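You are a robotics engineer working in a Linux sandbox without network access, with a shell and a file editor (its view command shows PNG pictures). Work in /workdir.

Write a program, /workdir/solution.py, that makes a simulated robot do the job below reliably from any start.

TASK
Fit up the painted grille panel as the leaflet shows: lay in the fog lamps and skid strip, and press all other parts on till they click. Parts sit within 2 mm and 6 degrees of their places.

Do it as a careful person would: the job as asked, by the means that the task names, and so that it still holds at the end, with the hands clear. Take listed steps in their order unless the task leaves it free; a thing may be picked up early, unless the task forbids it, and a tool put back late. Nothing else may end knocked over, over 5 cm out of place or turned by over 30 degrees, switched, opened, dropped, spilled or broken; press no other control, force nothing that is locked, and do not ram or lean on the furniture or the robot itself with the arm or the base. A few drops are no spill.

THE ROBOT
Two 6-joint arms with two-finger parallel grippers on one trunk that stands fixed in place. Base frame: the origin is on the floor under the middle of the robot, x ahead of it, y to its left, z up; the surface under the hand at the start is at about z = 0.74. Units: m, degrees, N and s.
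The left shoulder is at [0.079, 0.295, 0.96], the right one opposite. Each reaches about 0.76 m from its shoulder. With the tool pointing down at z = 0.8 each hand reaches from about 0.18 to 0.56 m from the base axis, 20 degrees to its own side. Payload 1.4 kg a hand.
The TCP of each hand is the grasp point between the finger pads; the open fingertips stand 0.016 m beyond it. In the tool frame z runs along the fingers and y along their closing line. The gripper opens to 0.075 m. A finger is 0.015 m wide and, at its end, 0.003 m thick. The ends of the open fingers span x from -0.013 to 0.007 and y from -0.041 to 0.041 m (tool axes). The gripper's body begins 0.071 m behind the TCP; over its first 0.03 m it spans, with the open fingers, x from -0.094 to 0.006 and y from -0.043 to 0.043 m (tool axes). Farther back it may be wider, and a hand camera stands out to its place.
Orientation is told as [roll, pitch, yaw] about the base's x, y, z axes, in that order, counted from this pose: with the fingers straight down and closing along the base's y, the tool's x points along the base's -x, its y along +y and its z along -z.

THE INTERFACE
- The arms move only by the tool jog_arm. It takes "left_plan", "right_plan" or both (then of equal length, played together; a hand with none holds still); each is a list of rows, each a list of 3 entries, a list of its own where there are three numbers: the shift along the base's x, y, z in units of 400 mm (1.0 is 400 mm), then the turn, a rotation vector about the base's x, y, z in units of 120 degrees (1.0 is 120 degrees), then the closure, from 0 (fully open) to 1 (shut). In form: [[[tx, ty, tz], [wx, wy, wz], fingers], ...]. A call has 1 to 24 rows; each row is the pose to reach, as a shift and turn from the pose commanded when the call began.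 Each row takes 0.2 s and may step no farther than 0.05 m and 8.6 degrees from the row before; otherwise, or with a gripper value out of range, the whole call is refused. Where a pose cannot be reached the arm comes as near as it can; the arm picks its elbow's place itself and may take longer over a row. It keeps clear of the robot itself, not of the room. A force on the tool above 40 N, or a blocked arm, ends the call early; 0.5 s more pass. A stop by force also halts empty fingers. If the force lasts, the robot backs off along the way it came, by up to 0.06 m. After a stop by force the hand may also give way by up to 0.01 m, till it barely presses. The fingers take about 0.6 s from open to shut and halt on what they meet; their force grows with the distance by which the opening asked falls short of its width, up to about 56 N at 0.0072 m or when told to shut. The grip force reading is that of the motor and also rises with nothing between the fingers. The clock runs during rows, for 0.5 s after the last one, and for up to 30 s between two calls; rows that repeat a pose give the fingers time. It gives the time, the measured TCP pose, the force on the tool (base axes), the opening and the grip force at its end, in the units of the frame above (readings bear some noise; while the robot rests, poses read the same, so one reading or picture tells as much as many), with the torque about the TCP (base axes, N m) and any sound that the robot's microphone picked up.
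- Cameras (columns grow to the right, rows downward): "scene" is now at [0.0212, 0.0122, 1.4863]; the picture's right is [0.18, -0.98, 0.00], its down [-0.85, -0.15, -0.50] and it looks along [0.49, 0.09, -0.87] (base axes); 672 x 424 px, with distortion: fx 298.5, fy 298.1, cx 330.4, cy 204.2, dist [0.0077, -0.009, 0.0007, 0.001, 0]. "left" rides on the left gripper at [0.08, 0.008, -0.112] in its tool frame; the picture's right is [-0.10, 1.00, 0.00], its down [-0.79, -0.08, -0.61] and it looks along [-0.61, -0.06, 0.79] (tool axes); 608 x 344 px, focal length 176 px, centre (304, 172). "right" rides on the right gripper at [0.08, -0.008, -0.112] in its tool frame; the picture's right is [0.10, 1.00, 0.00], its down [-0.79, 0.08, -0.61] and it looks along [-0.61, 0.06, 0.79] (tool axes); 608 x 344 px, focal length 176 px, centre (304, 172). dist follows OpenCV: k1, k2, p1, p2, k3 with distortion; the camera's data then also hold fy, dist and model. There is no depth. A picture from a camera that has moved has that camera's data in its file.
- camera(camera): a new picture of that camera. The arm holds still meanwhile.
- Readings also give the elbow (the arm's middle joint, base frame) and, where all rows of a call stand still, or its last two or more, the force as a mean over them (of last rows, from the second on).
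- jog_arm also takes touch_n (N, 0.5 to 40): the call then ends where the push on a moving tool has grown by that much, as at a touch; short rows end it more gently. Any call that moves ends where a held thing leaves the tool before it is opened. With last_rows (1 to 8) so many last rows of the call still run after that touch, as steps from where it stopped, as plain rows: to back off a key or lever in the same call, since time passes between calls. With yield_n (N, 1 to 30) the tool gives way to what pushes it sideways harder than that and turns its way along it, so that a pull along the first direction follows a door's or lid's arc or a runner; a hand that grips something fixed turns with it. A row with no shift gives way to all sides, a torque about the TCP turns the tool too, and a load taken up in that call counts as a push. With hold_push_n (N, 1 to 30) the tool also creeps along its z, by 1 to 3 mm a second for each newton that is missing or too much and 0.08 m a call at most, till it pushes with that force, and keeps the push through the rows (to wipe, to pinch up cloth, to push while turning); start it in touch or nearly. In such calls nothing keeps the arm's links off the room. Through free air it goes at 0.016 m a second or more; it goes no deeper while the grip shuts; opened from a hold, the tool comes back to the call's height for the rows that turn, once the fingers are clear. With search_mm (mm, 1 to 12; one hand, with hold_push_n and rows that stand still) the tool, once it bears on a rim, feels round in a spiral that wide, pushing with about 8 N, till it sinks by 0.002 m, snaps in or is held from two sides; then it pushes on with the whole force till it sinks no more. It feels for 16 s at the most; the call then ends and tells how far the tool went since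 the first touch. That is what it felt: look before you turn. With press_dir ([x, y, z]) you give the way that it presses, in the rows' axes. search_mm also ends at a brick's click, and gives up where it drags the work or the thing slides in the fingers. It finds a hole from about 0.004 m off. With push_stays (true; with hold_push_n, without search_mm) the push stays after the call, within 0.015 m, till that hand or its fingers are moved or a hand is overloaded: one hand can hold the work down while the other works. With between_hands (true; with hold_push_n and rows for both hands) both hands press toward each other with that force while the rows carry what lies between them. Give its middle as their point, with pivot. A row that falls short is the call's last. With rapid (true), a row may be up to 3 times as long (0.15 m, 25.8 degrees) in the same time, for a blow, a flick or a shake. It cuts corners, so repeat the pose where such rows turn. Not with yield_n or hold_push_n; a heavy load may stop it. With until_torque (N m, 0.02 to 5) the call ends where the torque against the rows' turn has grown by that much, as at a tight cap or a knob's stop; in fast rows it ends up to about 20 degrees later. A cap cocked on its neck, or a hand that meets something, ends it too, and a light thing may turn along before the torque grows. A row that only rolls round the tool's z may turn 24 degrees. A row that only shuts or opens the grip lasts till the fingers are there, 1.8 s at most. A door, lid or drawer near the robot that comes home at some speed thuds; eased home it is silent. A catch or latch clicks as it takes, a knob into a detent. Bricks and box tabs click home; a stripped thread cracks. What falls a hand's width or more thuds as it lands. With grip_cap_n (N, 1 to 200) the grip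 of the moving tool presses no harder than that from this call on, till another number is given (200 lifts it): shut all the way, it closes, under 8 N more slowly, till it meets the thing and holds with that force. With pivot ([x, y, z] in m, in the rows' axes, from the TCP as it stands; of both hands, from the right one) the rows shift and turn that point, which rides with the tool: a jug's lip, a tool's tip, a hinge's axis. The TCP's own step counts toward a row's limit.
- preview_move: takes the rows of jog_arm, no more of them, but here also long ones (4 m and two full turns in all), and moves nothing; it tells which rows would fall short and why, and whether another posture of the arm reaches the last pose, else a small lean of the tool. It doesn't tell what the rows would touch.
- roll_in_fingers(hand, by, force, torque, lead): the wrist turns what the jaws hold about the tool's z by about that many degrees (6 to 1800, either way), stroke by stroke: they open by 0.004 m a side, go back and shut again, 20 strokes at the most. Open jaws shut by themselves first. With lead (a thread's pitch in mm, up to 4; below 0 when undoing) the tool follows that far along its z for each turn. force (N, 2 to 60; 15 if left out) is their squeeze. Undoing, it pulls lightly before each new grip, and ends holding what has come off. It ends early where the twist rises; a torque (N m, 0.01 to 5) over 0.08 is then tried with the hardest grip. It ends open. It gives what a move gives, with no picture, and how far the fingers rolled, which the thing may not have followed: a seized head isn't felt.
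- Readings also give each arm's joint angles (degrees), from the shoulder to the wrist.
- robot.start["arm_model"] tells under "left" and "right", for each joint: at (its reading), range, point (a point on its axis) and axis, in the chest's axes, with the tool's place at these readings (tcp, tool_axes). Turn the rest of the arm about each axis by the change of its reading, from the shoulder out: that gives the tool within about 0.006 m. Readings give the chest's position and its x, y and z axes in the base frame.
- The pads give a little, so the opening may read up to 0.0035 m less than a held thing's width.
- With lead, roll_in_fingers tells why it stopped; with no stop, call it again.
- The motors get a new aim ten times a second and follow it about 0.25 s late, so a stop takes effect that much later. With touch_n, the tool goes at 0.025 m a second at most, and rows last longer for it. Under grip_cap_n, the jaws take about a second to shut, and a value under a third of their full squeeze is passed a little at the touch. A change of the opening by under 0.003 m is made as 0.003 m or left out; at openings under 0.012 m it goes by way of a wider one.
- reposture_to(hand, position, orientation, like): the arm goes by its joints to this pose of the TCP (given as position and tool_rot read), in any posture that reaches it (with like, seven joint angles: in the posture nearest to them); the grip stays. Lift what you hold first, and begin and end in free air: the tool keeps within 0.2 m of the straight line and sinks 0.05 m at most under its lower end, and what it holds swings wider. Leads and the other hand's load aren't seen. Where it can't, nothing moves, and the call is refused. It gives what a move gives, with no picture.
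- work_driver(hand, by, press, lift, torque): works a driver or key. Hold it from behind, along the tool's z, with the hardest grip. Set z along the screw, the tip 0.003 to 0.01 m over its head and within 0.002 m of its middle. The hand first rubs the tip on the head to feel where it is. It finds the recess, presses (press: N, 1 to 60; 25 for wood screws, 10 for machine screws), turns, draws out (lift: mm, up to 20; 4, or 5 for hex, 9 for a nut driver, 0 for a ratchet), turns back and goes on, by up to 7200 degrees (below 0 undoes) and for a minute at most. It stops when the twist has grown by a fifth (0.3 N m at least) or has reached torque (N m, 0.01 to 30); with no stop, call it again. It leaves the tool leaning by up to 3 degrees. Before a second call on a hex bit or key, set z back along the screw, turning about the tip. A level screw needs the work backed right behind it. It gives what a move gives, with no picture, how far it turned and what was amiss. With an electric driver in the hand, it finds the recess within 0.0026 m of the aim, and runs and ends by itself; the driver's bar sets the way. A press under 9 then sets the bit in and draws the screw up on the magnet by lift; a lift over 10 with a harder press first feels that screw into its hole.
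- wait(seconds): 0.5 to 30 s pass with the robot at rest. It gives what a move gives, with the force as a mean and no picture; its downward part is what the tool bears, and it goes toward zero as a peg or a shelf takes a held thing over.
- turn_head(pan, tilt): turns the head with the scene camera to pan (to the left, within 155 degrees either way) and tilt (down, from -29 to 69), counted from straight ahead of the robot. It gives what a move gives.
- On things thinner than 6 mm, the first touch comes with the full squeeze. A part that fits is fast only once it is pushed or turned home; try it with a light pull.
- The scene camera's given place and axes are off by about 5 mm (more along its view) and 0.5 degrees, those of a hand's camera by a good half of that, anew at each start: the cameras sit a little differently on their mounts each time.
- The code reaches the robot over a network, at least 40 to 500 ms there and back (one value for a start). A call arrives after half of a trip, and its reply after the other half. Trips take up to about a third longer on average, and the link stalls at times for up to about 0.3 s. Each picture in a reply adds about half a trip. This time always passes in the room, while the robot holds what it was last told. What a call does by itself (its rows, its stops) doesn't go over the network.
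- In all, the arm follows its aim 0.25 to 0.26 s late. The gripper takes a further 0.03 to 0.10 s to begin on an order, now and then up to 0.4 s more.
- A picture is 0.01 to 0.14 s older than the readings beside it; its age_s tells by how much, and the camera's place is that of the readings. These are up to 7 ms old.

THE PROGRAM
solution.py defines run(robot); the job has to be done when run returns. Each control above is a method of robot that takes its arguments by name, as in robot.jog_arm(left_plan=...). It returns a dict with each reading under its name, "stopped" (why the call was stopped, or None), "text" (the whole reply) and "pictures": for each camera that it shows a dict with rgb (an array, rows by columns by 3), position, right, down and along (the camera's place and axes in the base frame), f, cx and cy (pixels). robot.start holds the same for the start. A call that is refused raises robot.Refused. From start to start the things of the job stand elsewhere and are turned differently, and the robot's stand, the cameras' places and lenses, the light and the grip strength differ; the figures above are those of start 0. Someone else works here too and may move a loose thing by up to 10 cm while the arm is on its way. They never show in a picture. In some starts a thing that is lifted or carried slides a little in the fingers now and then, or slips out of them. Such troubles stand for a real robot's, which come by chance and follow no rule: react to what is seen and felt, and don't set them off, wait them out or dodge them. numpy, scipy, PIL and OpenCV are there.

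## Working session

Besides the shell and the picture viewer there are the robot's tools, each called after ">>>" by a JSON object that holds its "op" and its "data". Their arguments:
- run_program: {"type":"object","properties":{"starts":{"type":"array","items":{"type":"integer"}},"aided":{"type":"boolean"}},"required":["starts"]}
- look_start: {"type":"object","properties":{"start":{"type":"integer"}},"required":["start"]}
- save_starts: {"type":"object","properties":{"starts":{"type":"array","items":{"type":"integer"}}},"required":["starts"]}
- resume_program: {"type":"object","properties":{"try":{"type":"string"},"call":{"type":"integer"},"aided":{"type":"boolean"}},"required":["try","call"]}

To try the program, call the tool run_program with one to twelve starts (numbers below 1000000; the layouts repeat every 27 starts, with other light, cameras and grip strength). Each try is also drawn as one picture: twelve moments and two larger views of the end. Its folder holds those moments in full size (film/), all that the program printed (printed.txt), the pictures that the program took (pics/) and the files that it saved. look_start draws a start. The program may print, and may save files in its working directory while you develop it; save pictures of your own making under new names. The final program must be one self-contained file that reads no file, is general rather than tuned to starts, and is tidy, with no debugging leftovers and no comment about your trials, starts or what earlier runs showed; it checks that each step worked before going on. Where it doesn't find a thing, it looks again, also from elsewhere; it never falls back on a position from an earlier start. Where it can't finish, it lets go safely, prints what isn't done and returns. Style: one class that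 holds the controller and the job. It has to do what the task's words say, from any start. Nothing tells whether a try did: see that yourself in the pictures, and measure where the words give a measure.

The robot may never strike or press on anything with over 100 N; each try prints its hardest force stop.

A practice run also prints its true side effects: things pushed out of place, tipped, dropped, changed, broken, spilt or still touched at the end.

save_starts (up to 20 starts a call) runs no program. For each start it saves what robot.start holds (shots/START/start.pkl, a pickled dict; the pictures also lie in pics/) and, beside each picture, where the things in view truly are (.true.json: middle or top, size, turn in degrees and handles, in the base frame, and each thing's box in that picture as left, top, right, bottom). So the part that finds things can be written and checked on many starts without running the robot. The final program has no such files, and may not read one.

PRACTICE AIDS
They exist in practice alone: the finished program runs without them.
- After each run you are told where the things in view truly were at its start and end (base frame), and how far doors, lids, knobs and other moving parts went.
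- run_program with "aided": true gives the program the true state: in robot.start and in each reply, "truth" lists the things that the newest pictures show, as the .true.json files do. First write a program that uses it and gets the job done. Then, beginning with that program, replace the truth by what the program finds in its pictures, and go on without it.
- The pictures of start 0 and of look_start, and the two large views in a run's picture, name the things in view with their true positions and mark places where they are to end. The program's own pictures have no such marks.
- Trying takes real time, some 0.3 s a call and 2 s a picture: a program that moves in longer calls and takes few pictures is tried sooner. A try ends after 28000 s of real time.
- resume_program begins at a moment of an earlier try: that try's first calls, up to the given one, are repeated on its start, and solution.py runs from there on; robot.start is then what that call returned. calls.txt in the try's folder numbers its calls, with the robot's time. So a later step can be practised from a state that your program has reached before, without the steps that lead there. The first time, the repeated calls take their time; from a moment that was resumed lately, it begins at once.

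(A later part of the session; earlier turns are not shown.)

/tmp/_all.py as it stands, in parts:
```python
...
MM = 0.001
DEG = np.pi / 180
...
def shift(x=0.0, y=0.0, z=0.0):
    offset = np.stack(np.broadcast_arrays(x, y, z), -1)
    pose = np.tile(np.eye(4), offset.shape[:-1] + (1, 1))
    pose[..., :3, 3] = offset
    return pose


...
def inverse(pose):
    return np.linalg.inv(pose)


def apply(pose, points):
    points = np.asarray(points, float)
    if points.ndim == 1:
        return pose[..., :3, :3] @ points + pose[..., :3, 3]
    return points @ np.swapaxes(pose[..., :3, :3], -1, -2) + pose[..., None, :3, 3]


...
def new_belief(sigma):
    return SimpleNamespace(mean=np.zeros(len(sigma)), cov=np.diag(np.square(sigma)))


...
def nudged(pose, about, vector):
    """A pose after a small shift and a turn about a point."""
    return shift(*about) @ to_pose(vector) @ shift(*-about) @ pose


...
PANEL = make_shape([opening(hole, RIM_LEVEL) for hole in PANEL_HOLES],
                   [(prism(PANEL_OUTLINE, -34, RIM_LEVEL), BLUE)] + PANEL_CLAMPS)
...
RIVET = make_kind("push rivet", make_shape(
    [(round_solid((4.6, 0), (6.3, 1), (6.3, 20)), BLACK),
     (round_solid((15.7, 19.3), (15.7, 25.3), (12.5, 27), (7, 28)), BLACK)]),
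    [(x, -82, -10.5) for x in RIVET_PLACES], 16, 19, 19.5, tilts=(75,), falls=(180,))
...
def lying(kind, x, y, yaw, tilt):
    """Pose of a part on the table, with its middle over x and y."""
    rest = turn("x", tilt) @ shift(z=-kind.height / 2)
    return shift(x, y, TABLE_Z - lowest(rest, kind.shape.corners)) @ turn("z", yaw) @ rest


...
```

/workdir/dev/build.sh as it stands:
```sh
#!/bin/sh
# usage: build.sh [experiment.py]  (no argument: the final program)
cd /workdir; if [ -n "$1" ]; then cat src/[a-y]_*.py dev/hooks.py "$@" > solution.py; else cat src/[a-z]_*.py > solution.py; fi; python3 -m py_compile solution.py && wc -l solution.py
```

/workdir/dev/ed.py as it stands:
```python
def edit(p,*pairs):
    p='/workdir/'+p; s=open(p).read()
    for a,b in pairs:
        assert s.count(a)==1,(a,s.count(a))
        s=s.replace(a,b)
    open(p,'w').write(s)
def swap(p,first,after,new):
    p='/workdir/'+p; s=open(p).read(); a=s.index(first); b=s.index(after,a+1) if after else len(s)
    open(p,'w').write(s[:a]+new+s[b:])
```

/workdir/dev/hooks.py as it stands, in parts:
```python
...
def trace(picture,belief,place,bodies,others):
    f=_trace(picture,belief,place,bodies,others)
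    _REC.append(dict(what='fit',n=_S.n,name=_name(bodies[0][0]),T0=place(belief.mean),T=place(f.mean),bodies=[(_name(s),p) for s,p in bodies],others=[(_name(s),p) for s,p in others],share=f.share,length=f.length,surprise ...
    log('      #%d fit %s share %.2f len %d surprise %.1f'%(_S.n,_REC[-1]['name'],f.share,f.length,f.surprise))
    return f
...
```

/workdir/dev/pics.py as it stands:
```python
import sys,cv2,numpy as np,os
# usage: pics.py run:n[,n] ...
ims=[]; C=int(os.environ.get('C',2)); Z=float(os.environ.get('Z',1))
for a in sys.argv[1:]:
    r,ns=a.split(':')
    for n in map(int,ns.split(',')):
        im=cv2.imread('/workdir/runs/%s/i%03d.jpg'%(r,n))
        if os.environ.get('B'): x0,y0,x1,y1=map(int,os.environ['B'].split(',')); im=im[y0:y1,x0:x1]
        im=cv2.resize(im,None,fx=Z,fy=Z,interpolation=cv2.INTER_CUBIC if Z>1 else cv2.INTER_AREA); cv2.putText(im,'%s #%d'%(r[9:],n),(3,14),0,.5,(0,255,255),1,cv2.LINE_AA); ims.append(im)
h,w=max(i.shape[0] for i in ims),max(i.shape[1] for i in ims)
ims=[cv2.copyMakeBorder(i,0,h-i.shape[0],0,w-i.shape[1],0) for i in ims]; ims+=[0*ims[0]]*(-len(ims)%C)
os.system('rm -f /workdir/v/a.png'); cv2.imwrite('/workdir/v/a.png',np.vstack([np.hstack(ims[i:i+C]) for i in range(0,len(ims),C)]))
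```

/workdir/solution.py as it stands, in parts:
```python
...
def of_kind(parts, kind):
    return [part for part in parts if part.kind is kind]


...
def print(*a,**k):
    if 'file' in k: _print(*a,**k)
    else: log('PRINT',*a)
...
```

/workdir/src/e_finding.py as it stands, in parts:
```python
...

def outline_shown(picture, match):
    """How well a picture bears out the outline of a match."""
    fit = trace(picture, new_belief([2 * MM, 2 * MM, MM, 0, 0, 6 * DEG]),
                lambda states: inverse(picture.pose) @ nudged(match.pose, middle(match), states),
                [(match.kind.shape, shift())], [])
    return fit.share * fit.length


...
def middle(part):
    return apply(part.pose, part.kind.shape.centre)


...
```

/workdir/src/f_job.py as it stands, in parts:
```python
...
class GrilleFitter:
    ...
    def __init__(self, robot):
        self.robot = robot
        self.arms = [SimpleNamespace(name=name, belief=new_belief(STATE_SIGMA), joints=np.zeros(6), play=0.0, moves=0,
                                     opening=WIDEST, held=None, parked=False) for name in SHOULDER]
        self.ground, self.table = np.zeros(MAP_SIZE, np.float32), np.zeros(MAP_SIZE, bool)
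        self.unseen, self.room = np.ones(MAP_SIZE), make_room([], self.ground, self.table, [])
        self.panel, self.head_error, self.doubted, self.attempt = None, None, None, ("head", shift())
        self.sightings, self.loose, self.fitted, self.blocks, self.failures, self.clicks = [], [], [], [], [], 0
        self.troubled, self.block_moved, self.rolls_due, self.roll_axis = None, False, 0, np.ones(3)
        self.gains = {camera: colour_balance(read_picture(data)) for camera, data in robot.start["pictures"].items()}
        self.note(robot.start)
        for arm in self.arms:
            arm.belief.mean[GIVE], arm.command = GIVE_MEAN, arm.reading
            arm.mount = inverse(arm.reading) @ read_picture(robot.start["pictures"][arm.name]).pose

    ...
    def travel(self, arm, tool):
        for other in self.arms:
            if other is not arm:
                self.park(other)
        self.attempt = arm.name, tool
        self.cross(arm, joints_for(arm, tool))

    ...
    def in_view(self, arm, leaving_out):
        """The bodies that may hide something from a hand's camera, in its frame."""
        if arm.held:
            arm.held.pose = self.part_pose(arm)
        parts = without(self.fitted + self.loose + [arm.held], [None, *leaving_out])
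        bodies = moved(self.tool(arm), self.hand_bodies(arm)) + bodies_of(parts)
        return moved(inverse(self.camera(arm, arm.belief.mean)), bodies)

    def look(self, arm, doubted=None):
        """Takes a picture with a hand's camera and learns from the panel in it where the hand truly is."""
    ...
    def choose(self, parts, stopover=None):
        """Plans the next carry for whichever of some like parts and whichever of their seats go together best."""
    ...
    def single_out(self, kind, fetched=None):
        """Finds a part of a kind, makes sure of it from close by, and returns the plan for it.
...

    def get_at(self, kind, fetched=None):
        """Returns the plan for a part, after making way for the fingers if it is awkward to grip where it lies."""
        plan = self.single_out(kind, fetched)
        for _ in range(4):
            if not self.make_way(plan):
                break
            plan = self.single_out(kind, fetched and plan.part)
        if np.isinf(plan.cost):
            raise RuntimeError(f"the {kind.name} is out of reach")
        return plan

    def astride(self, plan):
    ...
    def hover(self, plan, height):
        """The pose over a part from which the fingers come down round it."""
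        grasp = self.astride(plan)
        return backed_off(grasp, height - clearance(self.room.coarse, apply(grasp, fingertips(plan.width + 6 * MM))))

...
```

```bash
cd /workdir && cat > /tmp/e.py <<'EOF'
exec(open('/workdir/dev/ed.py').read())
edit('src/e_finding.py',
('''def outline_shown(picture, match):
    """How well a picture bears out the outline of a match."""
    fit = trace(picture, new_belief([2 * MM, 2 * MM, MM, 0, 0, 6 * DEG]),
                lambda states: inverse(picture.pose) @ nudged(match.pose, middle(match), states),
                [(match.kind.shape, shift())], [])
''','''def outline_shown(picture, match, others=(), doubt=2 * MM):
    """How well a picture bears out the outline of a match."""
    fit = trace(picture, new_belief([doubt, doubt, MM, 0, 0, 6 * DEG]),
                lambda states: inverse(picture.pose) @ nudged(match.pose, middle(match), states),
                [(match.kind.shape, shift())], list(others))
'''))
edit('src/f_job.py',
('''    def get_at(self, kind, fetched=None):
''','''    def rivet_as_seen(self, plan):
        """From afar, a dropped rivet that stands on its head looks like one that lies. Tells from close by."""
        arm, part = plan.arm, plan.part
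        self.travel(arm, self.hover(plan, 0.011))
        picture = self.look(arm)
        others = self.in_view(arm, [part]) + [(PANEL, inverse(picture.pose) @ self.panel)]
        standing = SimpleNamespace(tilt=np.pi, fallen=True,
                                   pose=lying(RIVET, *apply(part.pose, [0, 0, 0.023])[:2], 0, np.pi))
        vars(part).update(vars(max([part, standing], key=lambda way: outline_shown(picture, way, others, 5 * MM))))
        return part

    def get_at(self, kind, fetched=None):
'''),
('''            plan = self.single_out(kind, fetched and plan.part)
        if np.isinf(plan.cost):
''','''            plan = self.single_out(kind, fetched and plan.part)
        if kind is RIVET and self.troubled == len(self.fitted) and not plan.part.fallen and np.isfinite(plan.cost):
            plan = self.choose([self.rivet_as_seen(plan)], bool(fetched) or None)
        if np.isinf(plan.cost):
'''))
EOF
python3 /tmp/e.py && dev/build.sh dev/res.py; cat dev/hooks.py | head -80
```

```text
2023 solution.py


# ---- dev hooks ----
import pickle as _pk, time as _time, re as _re, traceback as _tb
np.set_printoptions(precision=1,suppress=True,linewidth=220)
_LOG=open('log.txt','w'); _REC=[]; _S=SimpleNamespace(n=0,clock=0,pic=None,fits=[],truth={},calls=0,t0=_time.time())
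U=np.array([MM,MM,MM,DEG,DEG,DEG]); KINDS={k.name:k for k in LEAFLET}
def log(*a): print('%4d %6.1f'%(_S.calls,_S.clock),*a,file=_LOG,flush=True)
def rpy(T): return Rotation.from_matrix((T@FINGERS_DOWN)[:3,:3]).as_euler('xyz',degrees=True).round().astype(int)
def _things(r):
    t=r.get('truth') or []
    return t['things'] if isinstance(t,dict) else t
class Tap:
    def __init__(s,r):
        s.r=r; s.start=r.start; _S.truth=_things(r.start)
        if len(r.start['pictures'])<3: s.start=dict(r.wait(seconds=1),pictures={c:r.camera(camera=c)['pictures'][c] for c in ('left','right','scene')})
    def __getattr__(s,name):
        f=getattr(s.r,name)
        if name=='Refused': return f
        def g(**kw):
            if _time.time()-_S.t0>CAP: raise TimeoutError('cap')
            r=f(**kw); _S.calls+=1; _S.clock=r.get('clock',_S.clock); _S.last=r
            if name=='camera':
                _S.n+=1; _S.truth=_things(r); d=r['pictures'][kw['camera']]
                cv2.imwrite('i%03d.jpg'%_S.n,np.asarray(d['rgb'])[...,::-1],[cv2.IMWRITE_JPEG_QUALITY,97,cv2.IMWRITE_JPEG_SAMPLING_FACTOR,cv2.IMWRITE_JPEG_SAMPLING_FACTOR_444])
                _REC.append(dict(what='pic',n=_S.n,cam=kw['camera'],data={k:v for k,v in d.items() if k!='rgb'},truth=_S.truth,call=_S.calls))
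            else:
                extra=[l for l in r['text'].split('\n') if l.strip() and 'joints allow' not in l and not _re.match(r'(left_|right_|chest|head|clock|truth|stops so far)',l)]
                opts={k:v for k,v in kw.items() if 'plan' not in k and k!='press_dir'}; h='left' if 'left_plan' in kw else 'right'
                if extra or r.get('stopped'): log('   ',name,opts,'F',r.get(h+'_wrist_force'),'w',r.get(h+'_gripper_width'),r.get('stopped') or '',' | '.join(extra)[:400])
            return r
        return g
_trace=trace
def _name(shape):
    return next((k.name for k in LEAFLET+[BLOCK] if k.shape is shape),'panel' if shape is PANEL else 'palm' if shape is PALM else 'f1' if shape is FINGERS[1] else 'f-1' if shape is FINGERS[-1] else '?')
def trace(picture,belief,place,bodies,others):
    f=_trace(picture,belief,place,bodies,others)
    _REC.append(dict(what='fit',n=_S.n,name=_name(bodies[0][0]),T0=place(belief.mean),T=place(f.mean),bodies=[(_name(s),p) for s,p in bodies],others=[(_name(s),p) for s,p in others],share=f.share,length=f.length,surprise=f.surprise))
    log('      #%d fit %s share %.2f len %d surprise %.1f'%(_S.n,_REC[-1]['name'],f.share,f.length,f.surprise))
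    return f
def dump(): _pk.dump(_REC,open('rec.pkl','wb'))
def truth_parts(T):
    return [SimpleNamespace(kind=KINDS[t['name']],tilt=KINDS[t['name']].tilts[0],fitted=False,pose=lying(KINDS[t['name']],*t['centre'][:2],t['yaw']*DEG,KINDS[t['name']].tilts[0])) for t in T if t['name'] in KINDS]
def true_part(j,kind,c):
    L=[t for t in _S.truth if t['name']==kind.name]
    return min(L,key=lambda t:norm(t['centre']-c)) if L else None
def true_of(j,part,pose):
    c=apply(pose,part.kind.shape.centre); t=true_part(j,part.kind,c)
    if t is None or norm(t['centre']-c)>.15: return ''
    return 'true-ref %s yaw %d tilt %d'%((t['centre']-c)*1e3,t['yaw'],t['tilt'])
SHORT={k.name:n for k,n in zip(LEAFLET,['s4','s3','s2','s1','fog','ring','run','sens','tow','cam','radar','strip','rivet'])}
def brief(parts): return ' '.join('%s%s(%.2f,%.2f)%s%.1f'%(SHORT[p.kind.name],'/%d'%round(p.tilt/DEG) if p.tilt!=p.kind.tilts[0] else '',*middle(p)[:2],'w' if p.whole else 'p',p.worth) for p in parts)
def ang(T): return 'L%.0f/%.0f'%(np.arccos(min(-T[2,2],1))/DEG,np.arcsin(T[2,1])/DEG)
def wrap(j,name,before=None,after=None):
    f=getattr(j,name)
    def g(*a,**k):
        if before: before(*a,**k)
        r=f(*a,**k)
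        if after: after(r,*a,**k)
        return r
    setattr(j,name,g)
_print=print
def print(*a,**k):
    if 'file' in k: _print(*a,**k)
    else: log('PRINT',*a)
def instrument(j):
    S=_S; S.plan=None
    def state(): return dict(panel=j.panel,parts=[(p.kind.name,p.pose,f,p.tilt) for f,L in ((True,j.fitted),(False,j.loose)) for p in L])
    def sv(r):
        cnt={SHORT[k.name]:len(of_kind(j.loose+j.fitted,k))-len(k.seats) for k in LEAFLET}
        log('SURVEY #%d'%S.n,{k:v for k,v in cnt.items() if v},'extra',len(j.sightings)-len(j.loose),'block',len(j.blocks)); log('  parts',brief(j.loose))
        log('  truth',' '.join('%s(%.3f,%.3f,%.3f)t%d'%(SHORT.get(t['name']),*t['centre'],t['tilt']) for t in S.truth))
    wrap(j,'survey',after=sv)
    def nt(v,pic,hiding=()):
        log('  notice #%d'%S.n,brief([p for p in j.loose if p.eye is v.eye]),'| extra',brief([m[0] for m in others_than(j.sightings,j.loose) if m[0].eye is v.eye]),*(['| block',j.blocks[0].pose[:2,3]*1e3,round(heading(j.blocks[0].pose[:,0])/DEG)] if j.block_moved else []))
        _REC.append(dict(what='notice',n=S.n,pose=pic.pose,hiding=[(_name(s),p) for s,p in hiding],**state()))
    wrap(j,'notice',after=nt)
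    def pl(p,*a,**k):
        S.plan=p; log('PLAN',SHORT[p.part.kind.name],p.arm.name,'cost %.0f'%p.cost,'at',p.part.pose[:2,3]*1e3,rpy(p.part.pose@p.approach),'->',rpy(p.end@p.grip),'w%.0f'%(p.width/MM),'seat' if p.seat is not None else 'STOP %s'%(p.end[:2,3]*1e3),'#%d'%S.n,true_of(j,p.part,p.part.pose))
    wrap(j,'single_out',after=pl)
```

```bash
cd /workdir && cat > /tmp/e.py <<'EOF'
exec(open('/workdir/dev/ed.py').read())
edit('src/f_job.py',
('''        standing = SimpleNamespace(tilt=np.pi, fallen=True,
                                   pose=lying(RIVET, *apply(part.pose, [0, 0, 0.023])[:2], 0, np.pi))
        vars(part).update(vars(max([part, standing], key=lambda way: outline_shown(picture, way, others, 5 * MM))))
        return part
''','''        standing = SimpleNamespace(kind=RIVET, pose=lying(RIVET, *apply(part.pose, [0, 0, 0.023])[:2], 0, np.pi))
        if outline_shown(picture, standing, others, 5 * MM) > outline_shown(picture, part, others, 5 * MM):
            part.pose, part.tilt, part.fallen = standing.pose, np.pi, True
        return part
'''))
EOF
python3 /tmp/e.py && dev/build.sh dev/res.py
```

```text
2023 solution.py
```

>>> {"op": "resume_program", "data": {"try": "062_start3029", "call": 987, "aided": true}}

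```text
start 3029: the program ran to its end; ended at 2593 s after 166 calls; force stops 0; side effects: none; picture: runs/065_start3029/film.png
truly, at the start (base frame, m): fog lamp middle [0.457, 0.374, 0.758], turned -24.0 degrees; fog lamp middle [0.695, 0.438, 0.758], turned -128.0 degrees; skid strip middle [0.492, -0.457, 0.746], turned 1.0 degrees; longest chrome slat middle [0.344, 0.116, 0.747], turned -84.0 degrees; long chrome slat middle [0.301, -0.002, 0.747], turned -88.0 degrees; short chrome slat middle [0.414, -0.089, 0.747], turned 79.0 degrees; shortest chrome slat middle [0.411, 0.121, 0.747], turned -79.0 degrees; lamp ring middle [0.443, 0.259, 0.749], turned 27.0 degrees; lamp ring middle [0.631, 0.249, 0.749], turned -113.0 degrees; running lamp middle [0.382, 0.435, 0.749], turned 115.0 degrees; running lamp middle [0.364, 0.322, 0.749], turned -80.0 degrees; parking sensor middle [0.334, -0.22, 0.75], turned 55.0 degrees; parking sensor middle [0.605, -0.407, 0.75], turned 126.0 degrees; radar cover middle [0.398, -0.255, 0.748], turned 125.0 degrees; front camera middle [0.531, -0.276, 0.751], turned -59.0 degrees; towing eye cover middle [0.737, -0.281, 0.748], turned 17.0 degrees
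truly, at the end (base frame, m): fog lamp middle [0.542, 0.165, 0.776], turned 162.0 degrees; fog lamp middle [0.548, -0.206, 0.776], turned 137.0 degrees; skid strip middle [0.457, -0.022, 0.777], turned 91.0 degrees; longest chrome slat middle [0.617, -0.02, 0.779], turned -89.0 degrees; long chrome slat middle [0.589, -0.02, 0.779], turned -89.0 degrees; short chrome slat middle [0.561, -0.021, 0.779], turned 91.0 degrees; shortest chrome slat middle [0.533, -0.021, 0.779], turned -89.0 degrees; lamp ring middle [0.542, 0.165, 0.783], turned 22.0 degrees; lamp ring middle [0.548, -0.207, 0.783], turned -7.0 degrees; running lamp middle [0.614, -0.208, 0.776], turned -89.0 degrees; running lamp middle [0.608, 0.168, 0.776], turned -89.0 degrees; parking sensor middle [0.511, -0.145, 0.772], turned -61.0 degrees; parking sensor middle [0.507, 0.103, 0.772], turned -140.0 degrees; radar cover middle [0.494, 0.039, 0.775], turned 91.0 degrees; front camera middle [0.495, -0.021, 0.775], turned 91.0 degrees; towing eye cover middle [0.496, -0.081, 0.775], turned 98.0 degrees
```

```bash
cd /workdir && cat dev/rd.sh; dev/rd.sh 065_start3029 | cut -c1-220 | tail -60
```

```text
#!/bin/sh
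# usage: rd.sh runfolder  -> filtered log
grep -vE ' fit |  parts |  truth |  notice ' runs/$1/log.txt | sed -E 's/  +/ /g; s/jog_arm \{\} //; s/; the commanded pose.*//' | cut -c1-170
 0 0.0 GAINS {'left': array([124., 109., 100.], dtype=float32), 'right': array([100., 100., 101.], dtype=float32), 'scene': array([101., 100., 102.], dtype=float32)}
 4 2172.8 SURVEY #1 {} extra 0 block 1
 37 2263.1 PLAN rivet left cost 14 at [437.4 33.3] [ 0 -39 -18] -> [ 0 36 -134] w16 seat #14 
 40 2270.8 sight #15 [27.3 1.9 30.4 0.5 0.4 -0.1] 
 42 2276.0 felt 1.0 True
 43 2276.0 sight #16 [ 1.7 -0.7 -3.4 1.9 -0.1 2. ] 
 48 2282.9 F [0.2, -0.2, -0.8] w 0.0 stopped in row 2 (left hand): the held thing left the tool
 48 2282.9 PRINT Trouble: the left arm was held up (stopped in row 2 (left hand): the held thing left the tool
 54 2297.3 SURVEY #18 {'rivet': -1} extra 0 block 1
 54 2297.3 LOOKROUND push rivet
 61 2322.0 PLAN rivet right cost 26 at [447. 40.1] [ 0 -47 -2] -> [ 0 28 166] w16 seat #21 
 66 2341.2 ROLL left [ 0 -48 0] -> [ 0 32 81] [407.5 229.9] [ 6.7 49. 102.3 41. -30.6 72.1]
 72 2367.6 sight #23 [30.7 -2. 32.7 -2.4 -0. -2.4] 
 74 2372.9 felt 22.7 False
 76 2374.9 sight #24 [33.3 0.3 28.9 -2.1 0.5 -1.8] 
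 78 2380.4 felt 23.9 False
 80 2382.3 sight #25 [31.5 -0.1 30.1 -1.7 0.1 -1.6] 
 82 2387.9 felt 23.2 False
 83 2389.8 PRINT Trouble: the fingers don't get round the push rivet.
 89 2416.4 PLAN rivet right cost 113 at [446.8 35. ] [ 0 -21 2] -> [ 0 -21 101] w19 STOP [391.4 16.5] #27 
 94 2438.5 ROLL right [ 0 -48 0] -> [ 0 32 93] [312. -84.] [ 52.5 59.1 81.7 66.9 -19.9 32.4]
 97 2449.5 sight #29 [29.8 1.4 30. 2.5 -0.2 2.9] 
 99 2454.8 felt 25.2 False
 101 2456.8 sight #30 [30.5 1.8 28.2 -1.9 0.1 -1.6] 
 104 2463.6 felt -0.0 True
 105 2463.6 sight #31 [ 1.4 0.5 -3.6 2.2 0.5 2. ] 
 109 2470.7 picked #31 gap 14.4 grip [ 1.6 0. -2.7 -0.1 0.2 0.1] 
 112 2480.0 #32 at [18.7 -2.6 -3.8 -0.4 -0.3 -0.4] Fz -0 
 119 2501.8 PLAN rivet right cost 14 at [313.2 -78. ] [ 0 -39 91] -> [ 0 36 166] w16 seat #33 
 122 2510.1 ROLL right [ 0 -39 91] -> [ 0 36 166] [456.2 97.2] [ 58.5 64.5 61.2 43.6 -34.1 107.2]
 125 2515.4 sight #35 [13.8 -0.6 19.5 -2.5 0. -3.4] 
 127 2519.8 felt 0.4 True
 128 2519.8 sight #36 [ 0.3 -2.2 -2.7 0.5 0.6 -0.3] 
 134 2528.4 picked #37 gap 14.4 grip [-2.4 0.1 0.6 0. -0.1 0. ] 
 137 2535.0 #38 at [-1.1 -0.4 35.5 -0. -0.3 0.1] Fz 1 
 139 2537.1 #39 at [-0.5 1.2 24.8 0.2 -0.3 0.1] Fz 1 
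 143 2546.5 #40 at [ 0.3 0.5 4.3 0.3 -1.3 0.2] Fz 2 
 145 2548.6 #41 at [-0.2 0.3 1.6 0.3 -1.1 0.1] Fz 2 
 145 2548.6 inserted rivet
 157 2580.3 F [-1.3, 1.3, 18.0] w 0.0 heard: snap
 158 2582.0 press rivet left L0/0 [14, 18, 4] ok
 162 2592.1 END fitted 20 clicks 17 fails 3 real 409 cpu 54
```

```bash
cd /workdir && grep -E "#(22|28|34) fit" runs/065_start3029/log.txt; python3 dev/pics.py 065_start3029:15,16,22,23,28,31 >/dev/null 2>&1; ls -la v/a.png
```

```text
  66 2341.2       #22 fit panel share 0.69 len 209 surprise 3.4
  66 2341.2       #22 fit push rivet share 0.50 len 15 surprise 0.7
  66 2341.2       #22 fit push rivet share 0.45 len 9 surprise 0.7
  94 2438.5       #28 fit panel share 0.83 len 331 surprise 2.8
  94 2438.5       #28 fit push rivet share 0.54 len 12 surprise 1.0
  94 2438.5       #28 fit push rivet share 0.60 len 11 surprise 1.6
 122 2510.1       #34 fit panel share 0.71 len 80 surprise 3.6
 122 2510.1       #34 fit push rivet share 0.52 len 15 surprise 1.5
 122 2510.1       #34 fit push rivet share 1.00 len 19 surprise 1.1
-rw-r--r-- 1 agent agent 1747033 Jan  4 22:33 v/a.png
```

View /workdir/v/a.png

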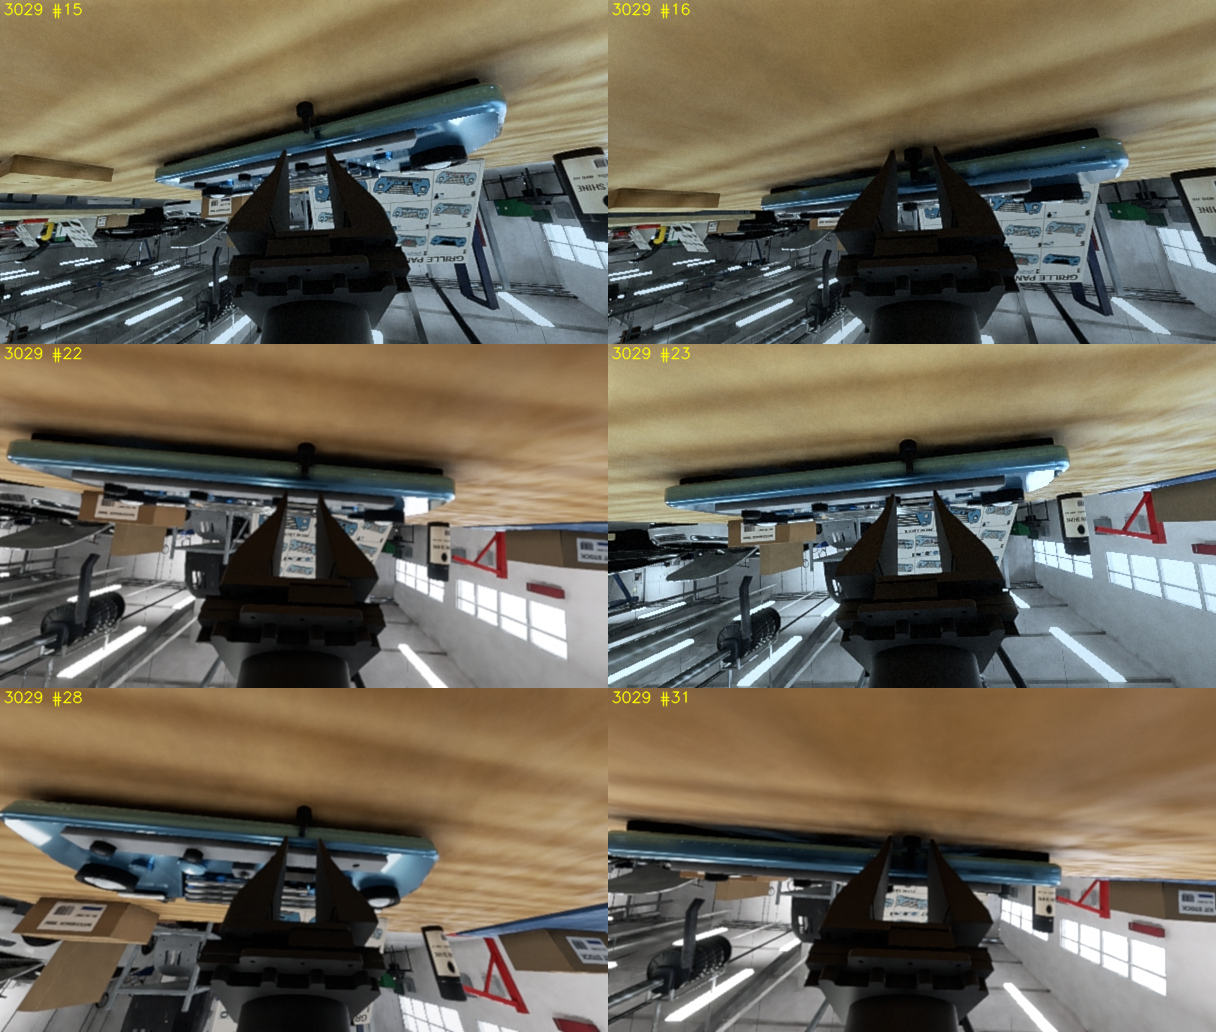

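```bash
cd /workdir && cat > /tmp/e.py <<'EOF'
exec(open('/workdir/dev/ed.py').read())
edit('src/f_job.py',
('''        if kind is RIVET and self.troubled == len(self.fitted) and not plan.part.fallen and np.isfinite(plan.cost):
''','''        upset = self.troubled >= len(self.fitted) - len(of_kind(self.fitted, kind))
        if kind is RIVET and upset and not plan.part.fallen and np.isfinite(plan.cost):
'''),
('''self.rolls_due, self.roll_axis = None, False, 0, np.ones(3)''','''self.rolls_due, self.roll_axis = -1, False, 0, np.ones(3)'''))
EOF
python3 /tmp/e.py && dev/build.sh && awk 'length>120{print FILENAME": "FNR": "length}' solution.py; python3 -m pyflakes solution.py 2>&1 | head; python3 - <<'EOF'
import re,ast
s=open('/workdir/solution.py').read(); t=ast.parse(s)
names=set()
for n in ast.walk(t):
    if isinstance(n,ast.FunctionDef): names.add(n.name)
for n in t.body:
    if isinstance(n,ast.Assign):
        for m in ast.walk(n.targets[0]):
            if isinstance(m,ast.Name): names.add(m.id)
print([n for n in names if len(re.findall(r'\b'+n+r'\b',s))<2])
EOF
cat src/a_core.py | head -60; cat src/z_run.py
```

```text
1911 solution.py
python3.13: No module named pyflakes
['__init__']
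"""Fits up the grille panel: finds each part, takes it, sets it in its place and presses it home."""
import re
from copy import deepcopy
from types import SimpleNamespace

import cv2
import numpy as np
from scipy.optimize import linear_sum_assignment
from scipy.spatial import ConvexHull
from scipy.spatial.transform import Rotation

MM = 0.001
DEG = np.pi / 180
TABLE_Z = 0.74
PANEL_Z = 0.774


# Poses are 4 x 4 matrices; most helpers also take stacks of them.

def shift(x=0.0, y=0.0, z=0.0):
    offset = np.stack(np.broadcast_arrays(x, y, z), -1)
    pose = np.tile(np.eye(4), offset.shape[:-1] + (1, 1))
    pose[..., :3, 3] = offset
    return pose


def turn(axis, angle):
    i, j = {"x": (1, 2), "y": (2, 0), "z": (0, 1)}[axis]
    pose = np.tile(np.eye(4), np.shape(angle) + (1, 1))
    pose[..., i, i] = pose[..., j, j] = np.cos(angle)
    pose[..., j, i] = np.sin(angle)
    pose[..., i, j] = -np.sin(angle)
    return pose


def to_pose(vector):
    """Pose from a shift and a rotation vector."""
    vector = np.asarray(vector, float)
    pose = shift(vector[..., 0], vector[..., 1], vector[..., 2])
    pose[..., :3, :3] = Rotation.from_rotvec(vector[..., 3:]).as_matrix()
    return pose


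def to_vector(pose):
    return np.concatenate([pose[..., :3, 3], Rotation.from_matrix(pose[..., :3, :3]).as_rotvec()], -1)


def inverse(pose):
    return np.linalg.inv(pose)


def apply(pose, points):
    points = np.asarray(points, float)
    if points.ndim == 1:
        return pose[..., :3, :3] @ points + pose[..., :3, 3]
    return points @ np.swapaxes(pose[..., :3, :3], -1, -2) + pose[..., None, :3, 3]


def norm(vectors):
    return np.linalg.norm(vectors, axis=-1)


def run(robot):
    try:
        GrilleFitter(robot).run()
    except RuntimeError:
        print("Not done: the hands couldn't be taken clear.")
```

```bash
cd /workdir && cp solution.py old/solution_066.py && rm -rf src_066 && cp -r src src_066; df -h /workdir | tail -1
```

```text
/dev/vda        252G  7.6G   74G  10% /
```

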